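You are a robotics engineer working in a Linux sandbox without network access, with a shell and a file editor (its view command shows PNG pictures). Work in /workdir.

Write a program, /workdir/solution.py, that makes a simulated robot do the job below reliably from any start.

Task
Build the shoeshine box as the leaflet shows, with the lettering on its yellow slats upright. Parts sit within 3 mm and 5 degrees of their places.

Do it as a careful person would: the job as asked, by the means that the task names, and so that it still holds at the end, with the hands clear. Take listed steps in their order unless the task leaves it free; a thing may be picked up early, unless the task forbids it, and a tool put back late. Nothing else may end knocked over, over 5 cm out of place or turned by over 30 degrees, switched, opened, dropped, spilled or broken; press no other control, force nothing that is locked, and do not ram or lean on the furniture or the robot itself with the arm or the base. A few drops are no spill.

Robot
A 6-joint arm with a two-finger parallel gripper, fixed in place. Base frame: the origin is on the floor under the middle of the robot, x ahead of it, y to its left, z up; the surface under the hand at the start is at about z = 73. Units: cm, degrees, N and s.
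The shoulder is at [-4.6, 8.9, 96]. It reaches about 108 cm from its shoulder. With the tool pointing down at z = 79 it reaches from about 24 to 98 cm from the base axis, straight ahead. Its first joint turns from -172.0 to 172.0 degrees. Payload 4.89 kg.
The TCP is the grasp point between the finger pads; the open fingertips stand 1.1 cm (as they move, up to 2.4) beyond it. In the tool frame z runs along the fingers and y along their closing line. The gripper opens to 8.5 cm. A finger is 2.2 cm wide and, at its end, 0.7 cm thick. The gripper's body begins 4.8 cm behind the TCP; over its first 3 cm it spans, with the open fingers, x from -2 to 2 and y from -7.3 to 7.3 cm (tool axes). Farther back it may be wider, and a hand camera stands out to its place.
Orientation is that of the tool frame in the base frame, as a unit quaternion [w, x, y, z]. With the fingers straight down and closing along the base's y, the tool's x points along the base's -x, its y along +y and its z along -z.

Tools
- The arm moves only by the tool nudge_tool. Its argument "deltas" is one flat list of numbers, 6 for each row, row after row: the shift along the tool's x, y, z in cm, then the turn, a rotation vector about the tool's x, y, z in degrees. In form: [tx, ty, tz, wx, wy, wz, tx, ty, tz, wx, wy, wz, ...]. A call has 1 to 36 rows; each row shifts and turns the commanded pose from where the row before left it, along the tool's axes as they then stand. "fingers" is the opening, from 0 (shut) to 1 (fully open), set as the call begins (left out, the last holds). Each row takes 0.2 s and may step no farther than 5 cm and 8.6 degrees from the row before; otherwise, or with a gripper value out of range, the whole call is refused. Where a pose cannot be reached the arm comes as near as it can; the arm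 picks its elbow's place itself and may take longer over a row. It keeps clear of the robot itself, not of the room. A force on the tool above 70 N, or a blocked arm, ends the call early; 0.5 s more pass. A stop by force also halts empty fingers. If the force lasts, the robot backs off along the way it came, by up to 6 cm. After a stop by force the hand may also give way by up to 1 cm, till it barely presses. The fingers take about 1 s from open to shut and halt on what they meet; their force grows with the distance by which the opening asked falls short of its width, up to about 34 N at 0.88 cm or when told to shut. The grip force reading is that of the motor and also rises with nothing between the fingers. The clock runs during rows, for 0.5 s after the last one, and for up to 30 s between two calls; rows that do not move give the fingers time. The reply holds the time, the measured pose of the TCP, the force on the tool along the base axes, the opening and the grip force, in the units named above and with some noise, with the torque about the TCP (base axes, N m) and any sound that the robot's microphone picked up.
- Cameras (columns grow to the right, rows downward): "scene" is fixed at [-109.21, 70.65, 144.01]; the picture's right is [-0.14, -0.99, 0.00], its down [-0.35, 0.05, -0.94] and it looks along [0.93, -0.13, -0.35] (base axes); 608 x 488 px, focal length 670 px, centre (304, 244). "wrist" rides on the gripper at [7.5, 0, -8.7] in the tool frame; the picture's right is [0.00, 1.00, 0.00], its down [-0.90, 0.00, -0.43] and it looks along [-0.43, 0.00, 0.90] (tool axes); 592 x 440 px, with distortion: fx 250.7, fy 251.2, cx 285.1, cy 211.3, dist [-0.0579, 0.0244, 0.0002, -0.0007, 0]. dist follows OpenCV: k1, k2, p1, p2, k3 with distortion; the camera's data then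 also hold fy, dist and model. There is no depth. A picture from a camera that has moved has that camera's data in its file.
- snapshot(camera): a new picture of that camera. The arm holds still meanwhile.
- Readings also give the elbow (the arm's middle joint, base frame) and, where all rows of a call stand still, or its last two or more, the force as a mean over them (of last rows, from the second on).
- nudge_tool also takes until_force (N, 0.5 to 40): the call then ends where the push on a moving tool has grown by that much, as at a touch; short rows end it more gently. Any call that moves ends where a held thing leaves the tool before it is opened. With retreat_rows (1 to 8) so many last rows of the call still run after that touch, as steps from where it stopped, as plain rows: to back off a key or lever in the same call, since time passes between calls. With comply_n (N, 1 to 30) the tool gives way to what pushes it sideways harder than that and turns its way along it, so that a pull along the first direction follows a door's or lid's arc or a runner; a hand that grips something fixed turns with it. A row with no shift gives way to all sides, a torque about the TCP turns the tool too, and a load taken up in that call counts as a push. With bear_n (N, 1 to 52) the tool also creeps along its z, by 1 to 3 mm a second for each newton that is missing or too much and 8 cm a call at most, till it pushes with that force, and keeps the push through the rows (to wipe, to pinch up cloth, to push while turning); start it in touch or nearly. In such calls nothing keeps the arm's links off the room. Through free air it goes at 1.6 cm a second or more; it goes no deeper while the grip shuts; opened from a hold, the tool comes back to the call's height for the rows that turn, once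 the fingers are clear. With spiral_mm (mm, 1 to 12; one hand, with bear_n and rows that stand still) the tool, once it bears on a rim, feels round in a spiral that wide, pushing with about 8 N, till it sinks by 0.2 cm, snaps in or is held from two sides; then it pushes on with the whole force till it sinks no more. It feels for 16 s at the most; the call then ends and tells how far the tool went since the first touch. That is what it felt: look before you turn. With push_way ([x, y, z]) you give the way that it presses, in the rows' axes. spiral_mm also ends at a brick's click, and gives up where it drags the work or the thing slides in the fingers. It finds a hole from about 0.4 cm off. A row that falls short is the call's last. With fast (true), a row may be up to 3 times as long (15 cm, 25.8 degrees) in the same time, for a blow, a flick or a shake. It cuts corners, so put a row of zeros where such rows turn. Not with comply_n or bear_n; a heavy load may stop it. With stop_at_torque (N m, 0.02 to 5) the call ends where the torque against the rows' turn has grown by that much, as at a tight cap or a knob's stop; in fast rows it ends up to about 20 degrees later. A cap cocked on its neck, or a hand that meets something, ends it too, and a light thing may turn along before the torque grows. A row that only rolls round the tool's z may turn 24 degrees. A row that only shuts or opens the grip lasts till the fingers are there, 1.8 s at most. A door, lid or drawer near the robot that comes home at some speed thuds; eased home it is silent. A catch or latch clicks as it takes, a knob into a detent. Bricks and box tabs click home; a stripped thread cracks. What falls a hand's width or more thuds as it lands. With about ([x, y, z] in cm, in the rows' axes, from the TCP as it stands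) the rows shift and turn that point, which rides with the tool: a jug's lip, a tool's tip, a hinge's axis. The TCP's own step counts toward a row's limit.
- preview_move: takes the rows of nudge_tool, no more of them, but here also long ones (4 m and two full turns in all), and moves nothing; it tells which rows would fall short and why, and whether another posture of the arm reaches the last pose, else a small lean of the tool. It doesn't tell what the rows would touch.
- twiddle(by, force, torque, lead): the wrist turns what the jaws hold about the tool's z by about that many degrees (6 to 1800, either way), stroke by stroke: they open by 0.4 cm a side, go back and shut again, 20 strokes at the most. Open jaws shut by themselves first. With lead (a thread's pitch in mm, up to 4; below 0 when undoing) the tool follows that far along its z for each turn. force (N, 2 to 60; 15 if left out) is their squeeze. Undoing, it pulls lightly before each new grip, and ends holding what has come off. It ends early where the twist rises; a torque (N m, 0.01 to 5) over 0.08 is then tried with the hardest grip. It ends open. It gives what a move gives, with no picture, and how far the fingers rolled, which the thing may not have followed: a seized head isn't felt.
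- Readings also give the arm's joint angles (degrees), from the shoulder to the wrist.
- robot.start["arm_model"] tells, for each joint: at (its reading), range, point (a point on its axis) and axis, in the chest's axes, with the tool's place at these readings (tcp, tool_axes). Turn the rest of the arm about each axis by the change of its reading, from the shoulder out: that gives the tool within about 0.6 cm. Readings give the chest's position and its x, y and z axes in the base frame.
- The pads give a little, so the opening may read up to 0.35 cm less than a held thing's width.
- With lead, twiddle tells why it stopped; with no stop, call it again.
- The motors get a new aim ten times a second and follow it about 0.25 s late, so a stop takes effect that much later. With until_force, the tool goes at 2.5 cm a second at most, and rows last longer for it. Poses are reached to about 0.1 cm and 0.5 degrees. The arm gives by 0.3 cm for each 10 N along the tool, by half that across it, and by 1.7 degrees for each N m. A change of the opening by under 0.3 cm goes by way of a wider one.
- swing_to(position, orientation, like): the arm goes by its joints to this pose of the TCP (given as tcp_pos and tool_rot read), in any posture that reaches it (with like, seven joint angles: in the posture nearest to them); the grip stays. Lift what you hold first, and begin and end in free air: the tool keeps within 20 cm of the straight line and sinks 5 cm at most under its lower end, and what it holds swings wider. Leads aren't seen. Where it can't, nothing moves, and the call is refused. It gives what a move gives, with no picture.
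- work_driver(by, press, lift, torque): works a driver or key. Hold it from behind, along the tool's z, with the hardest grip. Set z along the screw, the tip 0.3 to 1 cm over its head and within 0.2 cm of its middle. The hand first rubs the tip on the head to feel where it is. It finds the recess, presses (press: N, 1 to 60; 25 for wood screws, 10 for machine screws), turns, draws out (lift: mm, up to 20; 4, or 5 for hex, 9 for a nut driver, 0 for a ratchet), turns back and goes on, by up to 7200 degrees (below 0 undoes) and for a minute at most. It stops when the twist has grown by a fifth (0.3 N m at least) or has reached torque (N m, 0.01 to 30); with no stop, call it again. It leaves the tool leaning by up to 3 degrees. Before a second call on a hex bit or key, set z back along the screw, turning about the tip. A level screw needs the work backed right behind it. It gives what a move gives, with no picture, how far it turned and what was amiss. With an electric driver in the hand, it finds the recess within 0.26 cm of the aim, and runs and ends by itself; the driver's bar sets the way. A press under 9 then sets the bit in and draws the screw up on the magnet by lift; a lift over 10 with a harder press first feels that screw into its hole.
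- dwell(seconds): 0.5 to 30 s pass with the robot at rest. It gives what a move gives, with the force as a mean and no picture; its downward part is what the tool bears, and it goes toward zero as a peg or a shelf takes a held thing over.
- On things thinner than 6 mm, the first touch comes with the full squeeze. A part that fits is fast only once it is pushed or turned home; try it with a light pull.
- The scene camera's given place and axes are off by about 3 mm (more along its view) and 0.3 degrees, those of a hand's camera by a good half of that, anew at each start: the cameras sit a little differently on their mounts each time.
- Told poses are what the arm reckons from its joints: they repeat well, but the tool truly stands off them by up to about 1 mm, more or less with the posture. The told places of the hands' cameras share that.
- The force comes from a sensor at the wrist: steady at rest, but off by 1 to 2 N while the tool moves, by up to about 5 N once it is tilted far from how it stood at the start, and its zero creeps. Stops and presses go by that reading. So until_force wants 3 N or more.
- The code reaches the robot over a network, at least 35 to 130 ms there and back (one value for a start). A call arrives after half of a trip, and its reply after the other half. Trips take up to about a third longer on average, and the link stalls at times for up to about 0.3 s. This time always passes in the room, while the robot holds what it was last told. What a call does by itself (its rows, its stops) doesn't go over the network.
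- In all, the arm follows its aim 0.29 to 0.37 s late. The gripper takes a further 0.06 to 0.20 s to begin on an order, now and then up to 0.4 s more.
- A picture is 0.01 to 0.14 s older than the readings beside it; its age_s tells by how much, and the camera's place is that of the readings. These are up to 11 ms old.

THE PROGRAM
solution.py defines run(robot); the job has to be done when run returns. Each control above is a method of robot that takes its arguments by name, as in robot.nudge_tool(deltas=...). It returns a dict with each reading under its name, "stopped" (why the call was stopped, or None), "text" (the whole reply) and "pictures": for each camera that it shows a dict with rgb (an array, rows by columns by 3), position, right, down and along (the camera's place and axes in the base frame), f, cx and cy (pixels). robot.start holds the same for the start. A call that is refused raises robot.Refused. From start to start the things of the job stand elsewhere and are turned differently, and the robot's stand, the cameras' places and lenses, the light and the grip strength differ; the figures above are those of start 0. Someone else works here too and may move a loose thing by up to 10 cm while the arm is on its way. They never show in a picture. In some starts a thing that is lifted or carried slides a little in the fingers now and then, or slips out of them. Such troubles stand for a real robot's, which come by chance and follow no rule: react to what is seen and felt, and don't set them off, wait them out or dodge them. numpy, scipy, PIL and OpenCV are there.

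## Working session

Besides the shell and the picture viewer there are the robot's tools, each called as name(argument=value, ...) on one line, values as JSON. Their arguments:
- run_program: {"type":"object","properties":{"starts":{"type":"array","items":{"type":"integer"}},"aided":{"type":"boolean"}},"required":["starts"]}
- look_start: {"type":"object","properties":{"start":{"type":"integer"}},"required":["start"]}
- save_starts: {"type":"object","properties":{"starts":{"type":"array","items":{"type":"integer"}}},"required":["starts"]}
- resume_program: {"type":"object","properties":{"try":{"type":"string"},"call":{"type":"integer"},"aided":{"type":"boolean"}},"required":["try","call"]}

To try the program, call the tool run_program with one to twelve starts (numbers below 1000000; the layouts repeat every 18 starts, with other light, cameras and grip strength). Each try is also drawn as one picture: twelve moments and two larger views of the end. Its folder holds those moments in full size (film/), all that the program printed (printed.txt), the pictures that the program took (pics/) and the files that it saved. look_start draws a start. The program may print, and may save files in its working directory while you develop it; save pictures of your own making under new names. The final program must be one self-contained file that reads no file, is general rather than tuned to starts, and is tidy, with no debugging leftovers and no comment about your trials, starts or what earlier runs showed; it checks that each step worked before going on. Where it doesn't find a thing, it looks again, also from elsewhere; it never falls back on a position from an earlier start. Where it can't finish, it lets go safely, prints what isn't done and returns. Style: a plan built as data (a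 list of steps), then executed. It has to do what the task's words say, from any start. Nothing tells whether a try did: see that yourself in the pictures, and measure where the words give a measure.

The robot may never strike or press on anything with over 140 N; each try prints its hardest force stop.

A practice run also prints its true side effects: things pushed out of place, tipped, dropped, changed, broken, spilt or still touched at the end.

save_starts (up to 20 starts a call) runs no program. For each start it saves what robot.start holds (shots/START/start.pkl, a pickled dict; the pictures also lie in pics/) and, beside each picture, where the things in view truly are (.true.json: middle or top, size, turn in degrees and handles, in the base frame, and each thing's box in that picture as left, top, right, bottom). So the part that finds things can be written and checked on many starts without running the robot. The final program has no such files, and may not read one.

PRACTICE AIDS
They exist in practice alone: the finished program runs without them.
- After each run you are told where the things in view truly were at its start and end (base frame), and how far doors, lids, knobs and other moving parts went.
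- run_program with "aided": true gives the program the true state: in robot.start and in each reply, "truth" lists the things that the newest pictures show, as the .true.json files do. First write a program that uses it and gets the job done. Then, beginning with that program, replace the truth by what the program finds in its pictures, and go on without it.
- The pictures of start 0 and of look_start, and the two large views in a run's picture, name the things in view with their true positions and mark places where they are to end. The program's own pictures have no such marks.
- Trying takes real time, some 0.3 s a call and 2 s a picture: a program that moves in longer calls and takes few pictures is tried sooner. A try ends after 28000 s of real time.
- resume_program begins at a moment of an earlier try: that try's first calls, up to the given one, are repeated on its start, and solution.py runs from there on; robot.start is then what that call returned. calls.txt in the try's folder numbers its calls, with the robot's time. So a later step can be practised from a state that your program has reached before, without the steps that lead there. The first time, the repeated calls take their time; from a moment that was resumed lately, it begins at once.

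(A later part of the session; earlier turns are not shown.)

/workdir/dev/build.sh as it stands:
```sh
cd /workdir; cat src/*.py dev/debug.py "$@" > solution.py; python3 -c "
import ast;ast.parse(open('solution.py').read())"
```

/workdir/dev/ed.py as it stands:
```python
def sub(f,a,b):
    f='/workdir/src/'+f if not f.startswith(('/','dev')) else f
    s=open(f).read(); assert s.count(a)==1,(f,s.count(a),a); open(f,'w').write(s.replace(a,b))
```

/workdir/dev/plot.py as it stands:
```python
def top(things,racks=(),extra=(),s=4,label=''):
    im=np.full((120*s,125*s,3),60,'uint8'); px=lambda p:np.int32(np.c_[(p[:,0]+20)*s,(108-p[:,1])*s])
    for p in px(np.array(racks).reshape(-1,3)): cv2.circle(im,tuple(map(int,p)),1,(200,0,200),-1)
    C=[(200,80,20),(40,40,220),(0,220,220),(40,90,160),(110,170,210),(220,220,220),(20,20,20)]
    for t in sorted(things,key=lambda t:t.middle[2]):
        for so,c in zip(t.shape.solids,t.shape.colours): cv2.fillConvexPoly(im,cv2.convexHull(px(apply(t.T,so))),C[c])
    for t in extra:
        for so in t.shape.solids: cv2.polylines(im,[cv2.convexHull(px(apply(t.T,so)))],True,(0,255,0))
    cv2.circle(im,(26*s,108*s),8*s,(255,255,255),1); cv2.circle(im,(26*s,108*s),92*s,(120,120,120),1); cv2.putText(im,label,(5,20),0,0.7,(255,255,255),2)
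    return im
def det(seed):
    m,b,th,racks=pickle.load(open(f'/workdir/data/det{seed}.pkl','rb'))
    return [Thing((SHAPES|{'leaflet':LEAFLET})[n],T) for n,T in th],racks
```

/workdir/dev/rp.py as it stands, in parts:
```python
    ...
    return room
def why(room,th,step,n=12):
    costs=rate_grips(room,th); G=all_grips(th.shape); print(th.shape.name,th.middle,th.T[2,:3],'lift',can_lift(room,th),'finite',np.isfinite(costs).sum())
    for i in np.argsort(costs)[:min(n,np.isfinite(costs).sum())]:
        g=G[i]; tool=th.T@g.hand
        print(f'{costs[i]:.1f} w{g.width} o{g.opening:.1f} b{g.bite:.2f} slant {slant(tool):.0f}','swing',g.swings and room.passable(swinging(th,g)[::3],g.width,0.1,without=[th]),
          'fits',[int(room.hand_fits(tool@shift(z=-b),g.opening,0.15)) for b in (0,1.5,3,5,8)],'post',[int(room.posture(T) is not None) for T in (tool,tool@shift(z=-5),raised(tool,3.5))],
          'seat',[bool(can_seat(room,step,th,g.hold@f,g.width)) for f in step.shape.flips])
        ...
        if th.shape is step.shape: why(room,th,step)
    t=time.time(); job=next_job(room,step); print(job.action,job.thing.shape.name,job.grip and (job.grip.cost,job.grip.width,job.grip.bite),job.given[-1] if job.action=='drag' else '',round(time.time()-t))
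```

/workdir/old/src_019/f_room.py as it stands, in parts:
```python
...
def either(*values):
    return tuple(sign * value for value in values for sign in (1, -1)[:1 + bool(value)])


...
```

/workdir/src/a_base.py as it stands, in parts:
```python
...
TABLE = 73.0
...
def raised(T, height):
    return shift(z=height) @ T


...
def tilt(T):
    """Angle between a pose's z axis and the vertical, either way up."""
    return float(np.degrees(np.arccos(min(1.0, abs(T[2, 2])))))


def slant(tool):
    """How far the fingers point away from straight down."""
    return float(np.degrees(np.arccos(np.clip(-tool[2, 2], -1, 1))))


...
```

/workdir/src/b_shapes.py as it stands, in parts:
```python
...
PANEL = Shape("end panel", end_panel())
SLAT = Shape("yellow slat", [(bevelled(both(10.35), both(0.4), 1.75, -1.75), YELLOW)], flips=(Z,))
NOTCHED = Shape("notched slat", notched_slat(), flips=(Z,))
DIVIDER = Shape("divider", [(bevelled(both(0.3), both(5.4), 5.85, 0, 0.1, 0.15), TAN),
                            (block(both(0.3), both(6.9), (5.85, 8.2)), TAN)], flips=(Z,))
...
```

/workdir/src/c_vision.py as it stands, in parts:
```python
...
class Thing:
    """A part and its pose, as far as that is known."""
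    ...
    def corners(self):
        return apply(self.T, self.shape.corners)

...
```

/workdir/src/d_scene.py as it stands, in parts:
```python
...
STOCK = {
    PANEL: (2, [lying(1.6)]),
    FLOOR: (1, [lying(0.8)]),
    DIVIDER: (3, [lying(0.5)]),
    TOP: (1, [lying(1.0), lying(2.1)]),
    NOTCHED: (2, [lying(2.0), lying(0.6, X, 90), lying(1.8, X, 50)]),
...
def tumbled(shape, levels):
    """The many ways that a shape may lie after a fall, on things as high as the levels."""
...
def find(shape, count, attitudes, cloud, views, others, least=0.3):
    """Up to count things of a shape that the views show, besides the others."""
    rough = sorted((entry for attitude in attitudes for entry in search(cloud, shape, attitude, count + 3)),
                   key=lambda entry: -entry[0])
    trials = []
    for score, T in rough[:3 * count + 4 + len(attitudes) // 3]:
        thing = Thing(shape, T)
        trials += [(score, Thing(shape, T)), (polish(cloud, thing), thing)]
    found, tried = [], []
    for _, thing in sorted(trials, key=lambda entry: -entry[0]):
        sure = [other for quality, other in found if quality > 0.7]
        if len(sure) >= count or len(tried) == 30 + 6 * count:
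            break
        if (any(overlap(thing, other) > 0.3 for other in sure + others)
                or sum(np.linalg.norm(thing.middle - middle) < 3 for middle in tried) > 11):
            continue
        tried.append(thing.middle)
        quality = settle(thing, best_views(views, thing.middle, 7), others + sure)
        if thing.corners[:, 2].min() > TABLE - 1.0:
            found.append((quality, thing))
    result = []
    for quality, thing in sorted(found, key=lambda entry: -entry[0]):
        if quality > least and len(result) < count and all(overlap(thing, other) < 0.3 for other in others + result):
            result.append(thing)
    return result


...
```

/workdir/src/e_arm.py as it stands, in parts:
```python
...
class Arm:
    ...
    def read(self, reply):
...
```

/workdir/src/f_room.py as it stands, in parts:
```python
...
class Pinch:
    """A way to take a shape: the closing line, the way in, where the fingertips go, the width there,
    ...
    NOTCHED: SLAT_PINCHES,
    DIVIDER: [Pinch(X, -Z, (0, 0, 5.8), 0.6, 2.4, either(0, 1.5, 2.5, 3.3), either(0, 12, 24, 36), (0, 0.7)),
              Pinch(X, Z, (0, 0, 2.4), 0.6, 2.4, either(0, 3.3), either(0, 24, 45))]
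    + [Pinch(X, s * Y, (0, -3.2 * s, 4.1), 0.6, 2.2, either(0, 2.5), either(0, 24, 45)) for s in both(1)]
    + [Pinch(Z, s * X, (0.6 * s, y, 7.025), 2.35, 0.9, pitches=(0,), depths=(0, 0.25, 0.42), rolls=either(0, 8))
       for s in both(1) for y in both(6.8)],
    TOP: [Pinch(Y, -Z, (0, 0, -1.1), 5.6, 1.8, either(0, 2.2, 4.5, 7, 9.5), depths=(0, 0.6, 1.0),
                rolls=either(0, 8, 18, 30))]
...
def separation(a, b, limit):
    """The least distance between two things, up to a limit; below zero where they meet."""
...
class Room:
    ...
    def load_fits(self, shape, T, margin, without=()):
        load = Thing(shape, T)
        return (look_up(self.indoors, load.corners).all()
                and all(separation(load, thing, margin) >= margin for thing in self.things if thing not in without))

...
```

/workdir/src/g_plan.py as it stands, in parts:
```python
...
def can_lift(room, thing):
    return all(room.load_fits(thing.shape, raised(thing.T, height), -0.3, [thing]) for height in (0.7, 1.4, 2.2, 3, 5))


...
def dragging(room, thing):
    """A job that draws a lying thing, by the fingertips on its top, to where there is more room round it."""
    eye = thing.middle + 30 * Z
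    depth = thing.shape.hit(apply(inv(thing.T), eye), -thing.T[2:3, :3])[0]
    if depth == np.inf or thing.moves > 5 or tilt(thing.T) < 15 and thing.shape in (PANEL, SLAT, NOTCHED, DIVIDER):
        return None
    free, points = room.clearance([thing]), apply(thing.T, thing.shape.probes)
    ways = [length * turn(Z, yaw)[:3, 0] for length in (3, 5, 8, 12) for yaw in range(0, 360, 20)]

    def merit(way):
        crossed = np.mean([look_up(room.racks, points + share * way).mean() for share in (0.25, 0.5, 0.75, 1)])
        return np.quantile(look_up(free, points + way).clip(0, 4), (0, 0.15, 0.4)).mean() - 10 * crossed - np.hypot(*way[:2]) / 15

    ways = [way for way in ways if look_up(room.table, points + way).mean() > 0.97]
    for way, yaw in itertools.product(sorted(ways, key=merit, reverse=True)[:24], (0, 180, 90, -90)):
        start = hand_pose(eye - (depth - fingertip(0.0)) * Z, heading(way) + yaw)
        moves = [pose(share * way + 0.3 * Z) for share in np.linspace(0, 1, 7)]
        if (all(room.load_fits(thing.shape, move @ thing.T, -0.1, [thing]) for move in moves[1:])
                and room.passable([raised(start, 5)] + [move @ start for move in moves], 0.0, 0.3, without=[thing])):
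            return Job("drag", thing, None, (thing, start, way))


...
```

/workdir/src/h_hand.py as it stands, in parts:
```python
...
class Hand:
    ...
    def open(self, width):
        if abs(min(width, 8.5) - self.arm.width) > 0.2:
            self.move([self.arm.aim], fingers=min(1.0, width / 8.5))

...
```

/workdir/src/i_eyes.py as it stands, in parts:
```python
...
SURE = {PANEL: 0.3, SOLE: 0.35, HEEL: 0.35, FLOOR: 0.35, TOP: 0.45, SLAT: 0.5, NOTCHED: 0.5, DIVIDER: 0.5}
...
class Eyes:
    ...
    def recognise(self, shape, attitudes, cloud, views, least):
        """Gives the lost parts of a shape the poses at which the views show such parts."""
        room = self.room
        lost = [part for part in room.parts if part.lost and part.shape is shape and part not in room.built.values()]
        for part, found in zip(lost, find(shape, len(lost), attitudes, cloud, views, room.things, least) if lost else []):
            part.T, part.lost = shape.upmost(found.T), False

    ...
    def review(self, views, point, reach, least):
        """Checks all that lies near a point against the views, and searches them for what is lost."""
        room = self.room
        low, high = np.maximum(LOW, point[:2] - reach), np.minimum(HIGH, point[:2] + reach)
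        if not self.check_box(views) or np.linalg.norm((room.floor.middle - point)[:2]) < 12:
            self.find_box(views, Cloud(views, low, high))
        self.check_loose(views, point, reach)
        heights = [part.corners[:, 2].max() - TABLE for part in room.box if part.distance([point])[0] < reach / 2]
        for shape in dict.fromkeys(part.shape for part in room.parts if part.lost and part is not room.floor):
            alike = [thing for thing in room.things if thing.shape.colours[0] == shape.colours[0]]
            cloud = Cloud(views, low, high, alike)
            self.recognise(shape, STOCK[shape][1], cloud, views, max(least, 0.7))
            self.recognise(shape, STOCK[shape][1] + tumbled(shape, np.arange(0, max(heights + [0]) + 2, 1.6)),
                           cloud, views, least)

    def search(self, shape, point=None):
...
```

```bash
cd /workdir && cat > /tmp/e12.py <<'EOF'
exec(open('dev/ed.py').read())
sub('d_scene.py','for middle in tried) > 11):','for middle in tried) > 15):')
sub('i_eyes.py','''            self.recognise(shape, STOCK[shape][1], cloud, views, max(least, 0.7))
            self.recognise(shape, STOCK[shape][1] + tumbled(shape, np.arange(0, max(heights + [0]) + 2, 1.6)),
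                           cloud, views, least)
''','''            doubts = min(part.doubts for part in room.parts if part.lost and part.shape is shape)
            self.recognise(shape, STOCK[shape][1], cloud, views, 0.7)
            self.recognise(shape, STOCK[shape][1] + tumbled(shape, np.arange(0, max(heights + [0]) + 2, 1.6)),
                           cloud, views, max(least, 1.05 * SURE[shape] / (1 + doubts // 2 / 4)))
''')
sub('f_room.py','''    DIVIDER: [Pinch(X, -Z, (0, 0, 5.8), 0.6, 2.4, either(0, 1.5, 2.5, 3.3), either(0, 12, 24, 36), (0, 0.7)),
              Pinch(X, Z, (0, 0, 2.4), 0.6, 2.4, either(0, 3.3), either(0, 24, 45))]
    + [Pinch(X, s * Y, (0, -3.2 * s, 4.1), 0.6, 2.2, either(0, 2.5), either(0, 24, 45)) for s in both(1)]
    + [Pinch(Z, s * X, (0.6 * s, y, 7.025), 2.35, 0.9, pitches=(0,), depths=(0, 0.25, 0.42), rolls=either(0, 8))
       for s in both(1) for y in both(6.8)],
''','''    DIVIDER: [Pinch(X, -Z, (0, 0, 5.8), 0.6, 2.4, either(0, 1.5, 2.5, 3.3, 5.5), either(0, 12, 24, 36, 55), (0, 0.7),
                    either(0, 15, 30)),
              Pinch(X, Z, (0, 0, 2.4), 0.6, 2.4, either(0, 3.3), either(0, 24, 45), (0, 0.7), either(0, 15, 30))]
    + [Pinch(X, s * Y, (0, -3.2 * s, 4.1), 0.6, 2.2, either(0, 2.8), either(0, 24, 45), (0, 0.7), either(0, 15, 30))
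       for s in both(1)]
    + [Pinch(Z, s * X, (0.6 * s, y, 7.025), 2.35, 0.9, pitches=either(0, 15, 30), depths=(0, 0.25, 0.42),
             rolls=either(0, 8, 18)) for s in both(1) for y in both(6.8)],
''')
sub('g_plan.py','''    return all(room.load_fits(thing.shape, raised(thing.T, height), -0.3, [thing]) for height in (0.7, 1.4, 2.2, 3, 5))
''','''    """Whether nothing lies on a thing: on its way up it gets no deeper into another than it seems to be now."""
    return all(separation(Thing(thing.shape, raised(thing.T, height)), other, 0.0) >= min(-0.3, now - 0.15)
               for other in room.things if other is not thing
               for now in [separation(thing, other, 0.0)] for height in (0.7, 1.4, 2.2, 3, 5))
''')
sub('g_plan.py','''    if depth == np.inf or thing.moves > 5 or tilt(thing.T) < 15 and thing.shape in (PANEL, SLAT, NOTCHED, DIVIDER):
        return None
''','''    standing = tilt(thing.T) < 15 and thing.shape in (PANEL, SLAT, NOTCHED, DIVIDER)
    if depth == np.inf or thing.moves > 5 or standing or thing.corners[:, 2].min() > TABLE + 2.2:
        return None
''')
sub('dev/rp.py','''def why(room,th,step,n=12):''','''def why(room,th,step,n=int(os.environ.get('N',4))):''')
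sub('dev/rp.py','''job.grip.bite),job''','''job.grip.bite,slant(job.thing.T@job.grip.hand)),job.thing.middle,job''')
EOF
python /tmp/e12.py; export N=0; (python dev/rp.py 019_start65 345 6; python dev/rp.py 019_start46 309 6 ) > /tmp/a.txt 2>&1 & python dev/rp.py 019_start64 294 6;  wait; cat /tmp/a.txt
```

```text
divider [68.787 27.095 77.615] [-0.014 -0.     1.   ] lift True finite 4140
divider [46.682 39.939 78.318] [ 0.832 -0.537  0.141] lift True finite 1462
divider [72.155 23.715 77.632] [-0.01  -0.002  1.   ] lift True finite 4140
hang_up divider (1.5, 2.35, 0.9, 19.563325507393817) [46.682 39.939 78.318]  1
divider [42.905 29.736 82.305] [ 0.801 -0.374  0.467] lift True finite 2016
divider [75.608 20.114 77.657] [-0.008  0.001  1.   ] lift True finite 4140
divider [72.231 23.479 77.645] [-0.013  0.     1.   ] lift True finite 4140
hang_up divider (3.1, 2.35, 0.48000000000000004, 29.480228801084014) [42.905 29.736 82.305]  1
divider [42.543 34.629 82.269] [ 0.842 -0.335  0.422] lift True finite 2088
divider [68.731 26.964 77.565] [-0.013 -0.     1.   ] lift True finite 4140
divider [72.117 23.578 77.588] [-0.011 -0.     1.   ] lift True finite 4140
hang_up divider (1.6, 2.35, 0.48000000000000004, 32.614913846300034) [42.543 34.629 82.269]  1
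```

```bash
cd /workdir && (timeout 560 python dev/t5.py 4 21 25 > /tmp/a.txt 2>&1 &) ; timeout 560 python dev/t5.py 27 28 33 > /tmp/b.txt 2>&1; sleep 3; cat /tmp/a.txt /tmp/b.txt; sh dev/build.sh
```

```text
4 11s 0.0 0.0 0.0 0.0 0.0 1.6 2.3 2.3 0.0 0.3 0.1 1.4
21 16s [park sole tr 7.7 w5.7 10>0] 0.0 0.0 0.0 0.0 0.0 0.0 2.3 2.3 0.1 3.2 4.3(b1.2) 0.0
25 8s [lean notched 9.6 at [-6. -8.] up 1] 0.0 0.0 1.2 0.0 2.8 0.0 2.3 2.3 0.0 0.3 0.4 0.8
27 14s [lean yellow  1.6 at [ 0. -8.] up 1] 0.0 0.0 0.8 0.0 0.0 0.0 2.3 2.3 0.0 3.2(b0.8) 4.1 0.1
28 7s 0.0 0.0 0.0 0.0 0.0 0.0 2.3 2.4 0.0 0.0 0.1 0.0
33 11s [lean notched 3.4 at [0. 8.] up 1] 0.0 0.0 0.0 0.0 2.8 0.0 2.3 2.3 0.0 1.6 3.2 0.1
```

run_program(starts=[66,67,68,69,70,71,72,75,77,78,79,81], aided=true)

```text
start 66: the program ran to its end; ended at 959 s after 525 calls; force stops 0; side effects: none; picture: runs/020_start66/film.png
truly, at the start (base frame, cm): floor board middle [43.7, 40.2, 73.8], turned 55.0 degrees; end panel middle [46.4, 23.9, 81.4], turned -45.0 degrees; end panel middle [51.7, 18.6, 81.4], turned -45.0 degrees; yellow slat middle [32.6, 55.8, 74.7], turned 70.0 degrees; notched slat middle [14.5, 61.5, 75.2], turned 45.0 degrees; yellow slat middle [18.3, 58.8, 75.2], turned 49.0 degrees; notched slat middle [5.4, 66.5, 73.4], turned 45.0 degrees; divider middle [58.3, 37.5, 77.6], turned -45.0 degrees; divider middle [61.7, 34.1, 77.6], turned -45.0 degrees; divider middle [65.1, 30.7, 77.6], turned -45.0 degrees; top board middle [-2.7, 77.9, 73.7], turned -91.0 degrees; sole tread middle [28.4, 80.1, 74.2], turned -48.0 degrees; heel tread middle [35.1, 90.1, 74.5], turned 73.0 degrees
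truly, at the end (base frame, cm): floor board middle [43.7, 40.2, 73.8], turned 55.0 degrees; end panel middle [37.7, 31.5, 81.4], turned 55.0 degrees; end panel middle [49.8, 49.0, 81.4], turned -125.0 degrees; yellow slat middle [48.7, 36.9, 76.3], turned 55.0 degrees; notched slat middle [38.8, 43.7, 79.8], turned 55.0 degrees; yellow slat middle [38.8, 43.7, 76.3], turned 55.0 degrees; notched slat middle [48.7, 36.8, 79.8], turned -125.0 degrees; divider middle [40.9, 36.2, 78.7], turned -125.0 degrees; divider middle [46.6, 44.4, 78.7], turned -125.0 degrees; divider middle [43.8, 40.3, 78.7], turned -125.0 degrees; top board middle [43.7, 40.2, 88.8], turned -125.0 degrees; sole tread middle [47.5, 45.6, 89.6], turned 55.0 degrees; heel tread middle [39.9, 34.8, 89.9], turned 55.0 degrees
The shoeshine box is built.

start 67: the program ran to its end; ended at 861 s after 469 calls; force stops 0; side effects: none; picture: runs/020_start67/film.png
truly, at the start (base frame, cm): floor board middle [43.4, 48.3, 73.8], turned -28.0 degrees; end panel middle [46.4, 23.9, 81.4], turned -45.0 degrees; end panel middle [51.7, 18.6, 81.4], turned -45.0 degrees; yellow slat middle [21.6, 53.3, 74.7], turned 54.0 degrees; notched slat middle [12.4, 59.9, 75.2], turned 45.0 degrees; yellow slat middle [17.9, 58.9, 75.3], turned 46.0 degrees; notched slat middle [9.5, 65.7, 75.2], turned 45.0 degrees; divider middle [58.3, 37.5, 77.6], turned -45.0 degrees; divider middle [61.7, 34.1, 77.6], turned -45.0 degrees; divider middle [65.1, 30.7, 77.6], turned -45.0 degrees; top board middle [5.5, 78.8, 74.9], turned -172.0 degrees; sole tread middle [31.5, 70.6, 74.5], turned -45.0 degrees; heel tread middle [37.8, 83.8, 74.5], turned 87.0 degrees
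truly, at the end (base frame, cm): floor board middle [43.5, 48.3, 73.8], turned -28.0 degrees; end panel middle [52.9, 43.4, 81.3], turned 152.0 degrees; end panel middle [34.1, 53.3, 81.3], turned -28.0 degrees; yellow slat middle [40.7, 43.0, 76.3], turned 152.0 degrees; notched slat middle [40.7, 43.0, 79.8], turned 152.0 degrees; divider middle [48.0, 46.0, 78.7], turned -28.0 degrees; divider middle [39.2, 50.7, 78.7], turned -28.0 degrees; divider middle [43.7, 48.4, 78.7], turned -28.0 degrees; top board middle [43.6, 48.3, 88.8], turned -28.0 degrees; sole tread middle [37.7, 51.4, 89.6], turned 152.0 degrees; heel tread middle [49.5, 45.1, 89.9], turned 152.0 degrees
The shoeshine box is built.

start 68: the program ran to its end; ended at 1004 s after 578 calls; force stops 0; side effects: none; picture: runs/020_start68/film.png
truly, at the start (base frame, cm): floor board middle [43.8, 42.2, 73.8], turned -152.0 degrees; end panel middle [46.4, 23.9, 81.4], turned -45.0 degrees; end panel middle [51.7, 18.6, 81.4], turned -45.0 degrees; yellow slat middle [30.6, 54.9, 74.7], turned 61.0 degrees; notched slat middle [12.7, 62.5, 75.2], turned 45.0 degrees; yellow slat middle [15.9, 59.4, 75.2], turned 45.0 degrees; notched slat middle [9.5, 65.7, 75.2], turned 45.0 degrees; divider middle [58.3, 37.5, 77.6], turned -45.0 degrees; divider middle [61.7, 34.1, 77.6], turned -45.0 degrees; divider middle [65.1, 30.7, 77.6], turned -45.0 degrees; top board middle [5.4, 79.9, 74.4], turned 47.0 degrees; sole tread middle [31.5, 70.6, 74.5], turned -45.0 degrees; heel tread middle [25.9, 84.2, 74.5], turned -11.0 degrees
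truly, at the end (base frame, cm): floor board middle [43.8, 42.2, 73.8], turned -152.0 degrees; end panel middle [34.4, 37.2, 81.3], turned 27.0 degrees; end panel middle [53.3, 47.1, 81.3], turned -152.0 degrees; notched slat middle [46.7, 36.8, 79.8], turned -152.0 degrees; yellow slat middle [41.1, 47.6, 76.3], turned 28.0 degrees; notched slat middle [41.1, 47.5, 79.8], turned 28.0 degrees; divider middle [39.4, 40.0, 78.7], turned -153.0 degrees; divider middle [48.2, 44.5, 78.7], turned -152.0 degrees; divider middle [43.9, 42.2, 78.7], turned -152.0 degrees; top board middle [43.9, 42.1, 88.8], turned -152.0 degrees; sole tread middle [49.8, 45.2, 89.6], turned 28.0 degrees; heel tread middle [38.0, 39.0, 89.9], turned 28.0 degrees
second divider: the divider slipped out of the fingers
second divider: the divider cannot reach its seat as it is held
The shoeshine box is built.

start 69: the program ran to its end; ended at 910 s after 420 calls; force stops 0; side effects: none; picture: runs/020_start69/film.png
truly, at the start (base frame, cm): floor board middle [40.2, 54.9, 73.8], turned -38.0 degrees; end panel middle [49.9, 34.5, 81.4], turned -45.0 degrees; end panel middle [55.2, 29.2, 81.4], turned -45.0 degrees; yellow slat middle [22.6, 66.8, 75.2], turned 45.0 degrees; notched slat middle [16.2, 73.2, 75.2], turned 45.0 degrees; yellow slat middle [19.6, 70.1, 75.2], turned 45.0 degrees; notched slat middle [10.3, 78.3, 73.6], turned 45.0 degrees; divider middle [61.8, 48.1, 77.6], turned -45.0 degrees; divider middle [65.2, 44.7, 77.6], turned -45.0 degrees; divider middle [68.6, 41.3, 77.6], turned -45.0 degrees; top board middle [15.9, 93.1, 74.7], turned -147.0 degrees; sole tread middle [35.0, 81.2, 74.5], turned -45.0 degrees; heel tread middle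 [38.5, 91.0, 74.5], turned 18.0 degrees
truly, at the end (base frame, cm): floor board middle [40.2, 54.8, 73.8], turned -38.0 degrees; end panel middle [48.5, 48.3, 81.4], turned 142.0 degrees; end panel middle [31.8, 61.3, 81.4], turned -38.0 degrees; notched slat middle [36.4, 50.0, 79.8], turned 142.0 degrees; yellow slat middle [36.5, 50.0, 76.3], turned 142.0 degrees; divider middle [44.1, 51.8, 78.7], turned -37.0 degrees; divider middle [36.2, 57.9, 78.7], turned -38.0 degrees; divider middle [68.6, 41.3, 77.6], turned -45.0 degrees; top board middle [15.9, 93.1, 74.7], turned -147.0 degrees; sole tread middle [35.0, 81.2, 74.5], turned -45.0 degrees; heel tread middle [38.5, 91.0, 74.5], turned 18.0 degrees
first divider: the divider cannot reach its seat as it is held
third divider: no part can be taken to its seat
third divider: no part can be taken to its seat
third divider: no part can be taken to its seat
third divider: no part can be taken to its seat
Not done: third divider, top board, heel tread, sole tread

start 70: the program ran to its end; ended at 926 s after 550 calls; force stops 0; side effects: none; picture: runs/020_start70/film.png
truly, at the start (base frame, cm): floor board middle [44.5, 42.1, 73.8], turned 149.0 degrees; end panel middle [53.5, 23.9, 81.4], turned -45.0 degrees; end panel middle [58.8, 18.6, 81.4], turned -45.0 degrees; yellow slat middle [28.4, 52.9, 74.7], turned 45.0 degrees; notched slat middle [21.4, 61.5, 75.2], turned 46.0 degrees; yellow slat middle [22.9, 59.4, 75.2], turned 45.0 degrees; notched slat middle [16.6, 65.7, 75.2], turned 45.0 degrees; divider middle [65.3, 37.5, 77.6], turned -45.0 degrees; divider middle [68.7, 34.1, 77.6], turned -45.0 degrees; divider middle [72.1, 30.7, 77.6], turned -45.0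 degrees; top board middle [7.7, 79.3, 74.6], turned -76.0 degrees; sole tread middle [38.6, 70.6, 74.5], turned -45.0 degrees; heel tread middle [28.5, 80.7, 74.8], turned -45.0 degrees
truly, at the end (base frame, cm): floor board middle [44.5, 42.1, 73.8], turned 149.0 degrees; end panel middle [53.7, 36.7, 81.3], turned 149.0 degrees; end panel middle [35.4, 47.5, 81.3], turned -31.0 degrees; yellow slat middle [41.6, 37.0, 76.3], turned 149.0 degrees; notched slat middle [41.5, 37.0, 79.8], turned 149.0 degrees; divider middle [48.9, 39.7, 78.7], turned -31.0 degrees; divider middle [40.3, 44.7, 78.7], turned -31.0 degrees; divider middle [44.6, 42.2, 78.7], turned -30.0 degrees; top board middle [44.6, 42.1, 88.8], turned -31.0 degrees; sole tread middle [38.9, 45.4, 89.6], turned 149.0 degrees; heel tread middle [50.4, 38.7, 89.9], turned 149.0 degrees
first divider: the divider slipped out of the fingers
top board: the top board slipped out of the fingers
The shoeshine box is built.

start 71: the program ran to its end; ended at 1011 s after 588 calls; force stops 0; side effects: none; picture: runs/020_start71/film.png
truly, at the start (base frame, cm): floor board middle [38.8, 41.1, 73.8], turned 31.0 degrees; end panel middle [42.9, 20.4, 81.4], turned -45.0 degrees; end panel middle [48.2, 15.1, 81.4], turned -45.0 degrees; yellow slat middle [19.4, 48.3, 74.7], turned 23.0 degrees; notched slat middle [9.2, 59.0, 75.2], turned 45.0 degrees; yellow slat middle [12.7, 53.1, 75.2], turned 42.0 degrees; notched slat middle [6.0, 62.2, 75.2], turned 45.0 degrees; divider middle [54.7, 33.9, 77.6], turned -45.0 degrees; divider middle [58.1, 30.5, 77.6], turned -45.0 degrees; divider middle [61.5, 27.2, 77.6], turned -45.0 degrees; top board middle [-2.3,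 67.2, 75.1], turned -153.0 degrees; sole tread middle [21.7, 69.7, 74.3], turned -66.0 degrees; heel tread middle [16.9, 83.6, 74.5], turned 176.0 degrees
truly, at the end (base frame, cm): floor board middle [38.8, 41.1, 73.8], turned 31.0 degrees; end panel middle [29.7, 35.7, 81.3], turned 31.0 degrees; end panel middle [47.9, 46.7, 81.3], turned -149.0 degrees; notched slat middle [42.0, 36.0, 79.8], turned -149.0 degrees; yellow slat middle [35.7, 46.3, 76.3], turned 31.0 degrees; notched slat middle [35.7, 46.4, 79.8], turned 31.0 degrees; divider middle [34.6, 38.6, 78.7], turned -149.0 degrees; divider middle [43.1, 43.8, 78.7], turned -149.0 degrees; divider middle [38.8, 41.3, 78.7], turned -149.0 degrees; top board middle [38.8, 41.2, 88.8], turned -149.0 degrees; sole tread middle [44.6, 44.7, 89.6], turned 31.0 degrees; heel tread middle [33.1, 37.8, 89.9], turned 31.0 degrees
second yellow slat: the yellow slat cannot reach its seat as it is held
sole tread: the sole tread slipped out of the fingers
sole tread: the sole tread slipped out of the fingers
The shoeshine box is built.

start 72: the program ran to its end; ended at 999 s after 556 calls; force stops 0; side effects: none; picture: runs/020_start72/film.png
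truly, at the start (base frame, cm): floor board middle [48.4, 39.8, 73.8], turned 125.0 degrees; end panel middle [60.5, 23.9, 81.4], turned -45.0 degrees; end panel middle [65.8, 18.6, 81.4], turned -45.0 degrees; yellow slat middle [35.7, 51.2, 73.4], turned 34.0 degrees; notched slat middle [30.1, 62.9, 75.2], turned 46.0 degrees; yellow slat middle [30.3, 57.0, 75.2], turned 45.0 degrees; notched slat middle [23.7, 65.7, 75.2], turned 45.0 degrees; divider middle [72.4, 37.5, 77.6], turned -45.0 degrees; divider middle [75.8, 34.1, 77.6], turned -45.0 degrees; divider middle [79.2, 30.7, 77.6], turned -45.0 degrees; top board middle [20.3, 73.3, 75.1], turned 45.0 degrees; sole tread middle [49.0, 64.7, 74.3], turned -74.0 degrees; heel tread middle [59.9, 55.9, 74.5], turned -124.0 degrees
truly, at the end (base frame, cm): floor board middle [48.5, 39.8, 73.8], turned 125.0 degrees; end panel middle [54.6, 31.0, 81.4], turned 125.0 degrees; end panel middle [42.4, 48.4, 81.4], turned -55.0 degrees; yellow slat middle [43.6, 36.2, 76.3], turned 125.0 degrees; notched slat middle [43.6, 36.2, 79.8], turned 125.0 degrees; divider middle [51.4, 35.5, 78.7], turned -55.0 degrees; divider middle [45.8, 43.8, 78.7], turned 125.0 degrees; divider middle [48.7, 39.7, 78.7], turned 125.0 degrees; top board middle [48.6, 39.7, 88.8], turned 125.0 degrees; sole tread middle [44.8, 45.1, 89.6], turned 125.0 degrees; heel tread middle [52.5, 34.2, 89.9], turned 125.0 degrees
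second end panel: the end panel slipped out of the fingers
The shoeshine box is built.

start 75: the program ran to its end; ended at 952 s after 505 calls; force stops 0; side effects: none; picture: runs/020_start75/film.png
truly, at the start (base frame, cm): floor board middle [45.5, 50.9, 73.8], turned 176.0 degrees; end panel middle [60.5, 31.0, 81.4], turned -45.0 degrees; end panel middle [65.8, 25.7, 81.4], turned -45.0 degrees; yellow slat middle [33.2, 63.3, 75.2], turned 45.0 degrees; notched slat middle [26.8, 69.6, 75.2], turned 45.0 degrees; yellow slat middle [29.0, 65.5, 75.2], turned 45.0 degrees; notched slat middle [23.7, 72.8, 75.2], turned 45.0 degrees; divider middle [72.4, 44.5, 77.6], turned -45.0 degrees; divider middle [75.8, 41.2, 77.6], turned -45.0 degrees; divider middle [79.2, 37.8, 77.6], turned -45.0 degrees; top board middle [13.2, 82.5, 74.4], turned 36.0 degrees; sole tread middle [48.7, 78.4, 74.2], turned 136.0 degrees; heel tread middle [39.1, 93.6, 74.5], turned -91.0 degrees
truly, at the end (base frame, cm): floor board middle [45.5, 50.9, 73.8], turned 176.0 degrees; end panel middle [56.2, 50.2, 81.3], turned 176.0 degrees; end panel middle [35.0, 51.6, 81.3], turned -4.0 degrees; yellow slat middle [45.9, 56.9, 76.3], turned 176.0 degrees; notched slat middle [46.0, 56.9, 79.8], turned 176.0 degrees; yellow slat middle [45.2, 45.0, 76.3], turned 176.0 degrees; notched slat middle [45.2, 44.9, 79.8], turned 176.0 degrees; divider middle [50.7, 50.6, 78.7], turned -4.0 degrees; divider middle [40.7, 51.3, 78.7], turned -4.0 degrees; divider middle [45.7, 50.8, 78.7], turned -4.0 degrees; top board middle [45.6, 50.9, 88.8], turned 176.0 degrees; sole tread middle [39.0, 51.3, 89.6], turned 177.0 degrees; heel tread middle [52.4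, 50.5, 89.9], turned 176.0 degrees
heel tread: the fingers missed the heel tread
The shoeshine box is built.

start 77: the program ran to its end; ended at 1078 s after 550 calls; force stops 0; side effects: none; picture: runs/020_start77/film.png
truly, at the start (base frame, cm): floor board middle [55.8, 45.3, 73.8], turned 54.0 degrees; end panel middle [60.5, 23.9, 81.4], turned -45.0 degrees; end panel middle [65.8, 18.6, 81.4], turned -45.0 degrees; yellow slat middle [34.2, 49.8, 74.7], turned 31.0 degrees; notched slat middle [26.8, 62.5, 75.2], turned 45.0 degrees; yellow slat middle [30.0, 62.4, 75.2], turned 45.0 degrees; notched slat middle [20.5, 67.2, 74.7], turned 45.0 degrees; divider middle [72.4, 37.5, 77.6], turned -45.0 degrees; divider middle [75.8, 34.1, 77.6], turned -45.0 degrees; divider middle [79.2, 30.7, 77.6], turned -45.0 degrees; top board middle [13.4, 75.2, 73.7], turned -135.0 degrees; sole tread middle [49.7, 70.6, 74.2], turned 142.0 degrees; heel tread middle [33.3, 85.4, 74.5], turned 20.0 degrees
truly, at the end (base frame, cm): floor board middle [55.8, 45.3, 73.8], turned 54.0 degrees; end panel middle [49.6, 36.7, 81.3], turned 54.0 degrees; end panel middle [62.1, 53.9, 81.3], turned -126.0 degrees; yellow slat middle [60.8, 41.9, 76.3], turned 54.0 degrees; notched slat middle [60.8, 41.8, 79.8], turned 54.0 degrees; yellow slat middle [51.0, 48.8, 76.3], turned 54.0 degrees; notched slat middle [51.0, 48.8, 79.8], turned 54.0 degrees; divider middle [53.0, 41.2, 78.7], turned -125.0 degrees; divider middle [58.8, 49.4, 78.7], turned -126.0 degrees; divider middle [56.0, 45.3, 78.7], turned -125.0 degrees; top board middle [55.8, 45.4, 88.8], turned -126.0 degrees; sole tread middle [59.7, 50.8, 89.6], turned 54.0 degrees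; heel tread middle [51.9, 40.0, 89.9], turned 54.0 degrees
first end panel: the fingers met something beside the sole tread
The shoeshine box is built.

start 78: the program ran to its end; ended at 848 s after 496 calls; force stops 0; side effects: none; picture: runs/020_start78/film.png
truly, at the start (base frame, cm): floor board middle [46.4, 33.0, 73.8], turned -33.0 degrees; end panel middle [60.5, 16.8, 81.4], turned -45.0 degrees; end panel middle [65.8, 11.5, 81.4], turned -45.0 degrees; yellow slat middle [34.5, 45.0, 73.4], turned 47.0 degrees; notched slat middle [25.5, 56.6, 75.2], turned 46.0 degrees; yellow slat middle [31.6, 51.3, 75.2], turned 44.0 degrees; notched slat middle [23.7, 58.7, 75.2], turned 45.0 degrees; divider middle [72.4, 30.4, 77.6], turned -45.0 degrees; divider middle [75.8, 27.0, 77.6], turned -45.0 degrees; divider middle [79.2, 23.6, 77.6], turned -45.0 degrees; top board middle [13.5, 70.7, 74.5], turned 161.0 degrees; sole tread middle [40.8, 82.2, 74.2], turned -50.0 degrees; heel tread middle [55.7, 71.6, 74.5], turned -164.0 degrees
truly, at the end (base frame, cm): floor board middle [46.5, 33.1, 73.8], turned -32.0 degrees; end panel middle [55.5, 27.4, 81.4], turned 148.0 degrees; end panel middle [37.5, 38.8, 81.4], turned -32.0 degrees; yellow slat middle [43.3, 28.0, 76.3], turned 147.0 degrees; notched slat middle [43.3, 28.0, 79.8], turned 147.0 degrees; divider middle [50.7, 30.3, 78.7], turned -33.0 degrees; divider middle [42.3, 35.8, 78.7], turned -33.0 degrees; divider middle [46.4, 33.0, 78.7], turned -32.0 degrees; top board middle [46.6, 33.1, 88.8], turned 148.0 degrees; sole tread middle [41.0, 36.7, 89.6], turned 148.0 degrees; heel tread middle [52.3, 29.5, 89.9], turned 148.0 degrees
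The shoeshine box is built.

start 79: the program ran to its end; ended at 916 s after 516 calls; force stops 0; side effects: none; picture: runs/020_start79/film.png
truly, at the start (base frame, cm): floor board middle [29.4, 41.0, 73.8], turned 145.0 degrees; end panel middle [46.4, 23.9, 81.4], turned -45.0 degrees; end panel middle [51.7, 18.6, 81.4], turned -45.0 degrees; yellow slat middle [19.1, 56.2, 75.2], turned 45.0 degrees; notched slat middle [12.7, 62.5, 75.2], turned 45.0 degrees; yellow slat middle [15.9, 59.4, 75.2], turned 45.0 degrees; notched slat middle [5.9, 67.0, 74.2], turned 44.0 degrees; divider middle [58.3, 37.5, 77.6], turned -45.0 degrees; divider middle [61.7, 34.1, 77.6], turned -45.0 degrees; divider middle [65.1, 30.7, 77.6], turned -45.0 degrees; top board middle [6.1, 73.4, 75.1], turned 44.0 degrees; sole tread middle [40.0, 58.6, 74.2], turned -67.0 degrees; heel tread middle [28.8, 88.3, 74.5], turned -42.0 degrees
truly, at the end (base frame, cm): floor board middle [29.5, 41.1, 73.8], turned 145.0 degrees; end panel middle [38.3, 35.1, 81.3], turned 146.0 degrees; end panel middle [20.8, 47.1, 81.3], turned -35.0 degrees; notched slat middle [33.0, 46.0, 79.8], turned 145.0 degrees; yellow slat middle [26.2, 36.1, 76.3], turned 145.0 degrees; notched slat middle [26.2, 36.1, 79.8], turned 145.0 degrees; divider middle [33.7, 38.2, 78.7], turned -34.0 degrees; divider middle [25.6, 44.0, 78.7], turned 146.0 degrees; divider middle [29.7, 41.2, 78.7], turned -34.0 degrees; top board middle [29.5, 41.2, 88.8], turned 145.0 degrees; sole tread middle [24.1, 44.9, 89.6], turned 145.0 degrees; heel tread middle [35.0, 37.3, 89.9], turned 146.0 degrees
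first end panel: the fingers missed the notched slat
The shoeshine box is built.

start 81: the program ran to its end; ended at 965 s after 528 calls; force stops 0; side effects: none; picture: runs/020_start81/film.png
truly, at the start (base frame, cm): floor board middle [42.1, 45.9, 73.8], turned 113.0 degrees; end panel middle [53.5, 31.0, 81.4], turned -45.0 degrees; end panel middle [58.8, 25.7, 81.4], turned -45.0 degrees; yellow slat middle [31.7, 62.4, 73.4], turned 50.0 degrees; notched slat middle [19.8, 69.6, 75.2], turned 45.0 degrees; yellow slat middle [25.3, 66.2, 75.2], turned 44.0 degrees; notched slat middle [16.6, 72.8, 75.2], turned 45.0 degrees; divider middle [65.3, 44.5, 77.6], turned -45.0 degrees; divider middle [68.7, 41.2, 77.6], turned -45.0 degrees; divider middle [72.1, 37.8, 77.6], turned -45.0 degrees; top board middle [5.0, 79.7, 74.4], turned 80.0 degrees; sole tread middle [38.6, 77.7, 74.5], turned -45.0 degrees; heel tread middle [34.2, 90.9, 74.5], turned -178.0 degrees
truly, at the end (base frame, cm): floor board middle [42.1, 45.9, 73.8], turned 113.0 degrees; end panel middle [46.2, 36.2, 81.3], turned 113.0 degrees; end panel middle [37.9, 55.7, 81.4], turned -67.0 degrees; yellow slat middle [36.5, 43.6, 76.3], turned 113.0 degrees; notched slat middle [36.6, 43.7, 79.8], turned 113.0 degrees; divider middle [44.1, 41.4, 78.7], turned -67.0 degrees; divider middle [40.0, 50.6, 78.7], turned -67.0 degrees; divider middle [42.0, 46.1, 78.7], turned -67.0 degrees; top board middle [42.1, 46.0, 88.8], turned 113.0 degrees; sole tread middle [39.6, 52.1, 89.6], turned 113.0 degrees; heel tread middle [44.8, 39.9, 89.9], turned 113.0 degrees
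heel tread: the heel tread slipped out of the fingers
The shoeshine box is built.
```

```bash
cd /workdir; sed -n '/first divider JOB/,$p' runs/020_start69/log.txt | cut -c1-170 | head -70
```

```text
[277] first divider JOB insert divider [61.8 48.  77.6] tilt 0 cost 2.3 w 0.6 2.6 slant 0 5s
[282]   confirm divider [(0.84, 90)] [-0.03  0.07  0.01] [-0.  0.  0.]
[285]   confirm divider [(0.85, 96)] [0.   0.03 0.01] [ 0.1  0.1 -0. ]
[289]   closed 0.6 [0.67 0.25 0.51] [-0.03  0.02  0.03]
[292]   load [(0.61, 32), (0.8, 28)] [ 0.   -0.01  0.06] [ 0.   0.2 -0. ] bite 1.68
[296]   load [(0.48, 32), (0.9, 83)] [-0.01 -0.   -0.03] [-0.  -0.2 -0. ] bite 1.69
[302] TRUTH divider [44.1, 51.9, 79.5] -38.0 3 off [-0.1 -0.1  0.3]
[303] STOP  stopped in row 3: the force on the tool changed by [46.3, 54.55, 83.61] [2.3, 2.9, 0.4]
[307]   press 0.03 [-0.86 -0.6  14.54] [ 0.16 -0.02  0.05]
[310]   load [(0.78, 27), (0.74, 26)] [-0.24 -0.   -0.26] [-0.  -4.6 -0. ] bite 1.68
[311] NOTE first divider: the divider cannot reach its seat as it is held
[311]   let_go
[311]   set_down
[315]   load [(0.58, 24), (0.67, 17)] [ 0.04 -0.01  0.  ] [0.  0.7 0. ] bite 1.72
[321] STOP  stopped in row 11: the force on the tool changed b [63.97, 50.31, 82.34] [1.1, -0.7, 0.8]
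[325]   confirm divider [(0.89, 97)] [-0.02  0.04  0.08] [ 0.1 -0.2 -0.1]
[335]   box 0.73 [-0.09 -0.14 -0.01] [ 0.1 -0.  -0.2]
[335] first divider JOB insert divider [61.7 48.2 77.7] tilt 0 cost 2.3 w 0.6 2.6 slant 0 6s
[338]   confirm divider [(0.9, 82)] [-0.01 -0.11 -0.03] [0.2 0.1 0.1]
[341]   confirm divider [(0.9, 82)] [-0.01 -0.01  0.01] [ 0. -0. -0.]
[345]   closed 0.6 [0.81 0.25 0.25] [ 0.02 -0.03 -0.01]
[348]   load [(0.65, 31), (0.84, 42)] [0.03 0.   0.09] [-0.   0.4 -0. ] bite 1.62
[352]   load [(0.68, 32), (0.9, 86)] [-0.01  0.   -0.02] [ 0.  0. -0.] bite 1.64
[360]   press 0.03 [-1.02 -1.31 11.19] [-0.13  0.26  0.03]
[363]   load [(0.81, 25), (0.43, 13)] [-0.    0.   -0.11] [-0.  -0.1 -0. ] bite 1.74
[367]   sits first divider True [(0.9, 82), (0.68, 26)] [0.03 0.02 0.07] [-0.4  0.3  0.2]
[367] second divider JOB insert divider [65.1 44.6 77.6] tilt 0 cost 2.3 w 0.6 2.6 slant 0 6s
[372]   confirm divider [(0.93, 97)] [ 0.01 -0.01  0.  ] [-0.3 -0.1  0.1]
[375]   confirm divider [(0.88, 96)] [-0.01  0.    0.02] [ 0.  -0.1 -0. ]
[379]   closed 0.6 [0.39 0.23 0.48] [ 0.06 -0.02  0.08]
[382]   load [(0.67, 32), (0.84, 47)] [-0.01  0.    0.04] [-0.  -0.1 -0. ] bite 1.73
[386]   load [(0.71, 32), (0.84, 73)] [ 0.01  0.   -0.04] [ 0.   0.2 -0. ] bite 1.78
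[392] STOP  stopped in row 3: the force on the tool changed by [34.1, 55.22, 83.51] [0.2, 0.2, 0.8]
[395]   press 0.09 [ 0.18  0.77 11.37] [-0.14  0.17  0.03]
[398]   load [(0.82, 24), (0.52, 11)] [-0.    0.   -0.04] [ 0.  -0.2 -0. ] bite 1.81
[402]   sits second divider True [(0.89, 84), (0.47, 15)] [-0.01  0.04  0.05] [-0.4  0.1  0. ]
[402] NOTE third divider: no part can be taken to its seat
[402]   let_go
[408] NOTE third divider: no part can be taken to its seat
[408]   let_go
[413] NOTE third divider: no part can be taken to its seat
[413]   let_go
[417] NOTE third divider: no part can be taken to its seat
[420] NOTE Not done: third divider, top board, heel tread, sole tread
[420] cpu 196 pictures 121
```

```bash
cd /workdir && N=8 python dev/rp.py 020_start69 400 8 2>&1 | cut -c1-170 | tail -14
```

```text
0.6 w0.6 o2.6 b2.40 slant 0 swing False fits [0, 0, 1, 1, 1] post [0, 0, 0] seat [False, True]
0.6 w0.6 o2.6 b2.40 slant 0 swing False fits [0, 0, 1, 1, 1] post [1, 1, 1] seat [True, False]
0.8 w0.6 o2.6 b1.70 slant 0 swing False fits [0, 1, 1, 1, 1] post [0, 0, 0] seat [False, True]
0.8 w0.6 o2.6 b1.70 slant 0 swing False fits [0, 1, 1, 1, 1] post [1, 1, 1] seat [True, False]
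divider [80.894 90.54  80.227] [0.278 0.3   0.912] lift True finite 3888
1.2 w0.6 o2.6 b2.40 slant 24 swing False fits [1, 1, 1, 1, 1] post [0, 0, 0] seat [True, False]
1.2 w0.6 o2.6 b2.40 slant 24 swing False fits [1, 1, 1, 1, 1] post [0, 0, 0] seat [False, True]
1.5 w0.6 o2.6 b2.40 slant 24 swing False fits [1, 1, 1, 1, 1] post [0, 0, 0] seat [True, False]
1.5 w0.6 o2.6 b2.40 slant 24 swing False fits [1, 1, 1, 1, 1] post [0, 0, 0] seat [False, True]
1.8 w0.6 o2.6 b2.40 slant 24 swing False fits [1, 1, 1, 1, 1] post [0, 0, 0] seat [True, False]
1.8 w0.6 o2.6 b2.40 slant 24 swing False fits [1, 1, 1, 1, 1] post [0, 0, 0] seat [False, True]
2.0 w0.6 o2.6 b1.70 slant 24 swing False fits [1, 1, 1, 1, 1] post [0, 0, 0] seat [False, True]
2.0 w0.6 o2.6 b1.70 slant 24 swing False fits [1, 1, 1, 1, 1] post [0, 0, 0] seat [True, False]
insert divider (2.3, 0.6, 1.7, 11.94310175681351) [36.151 57.848 78.639]  3
```

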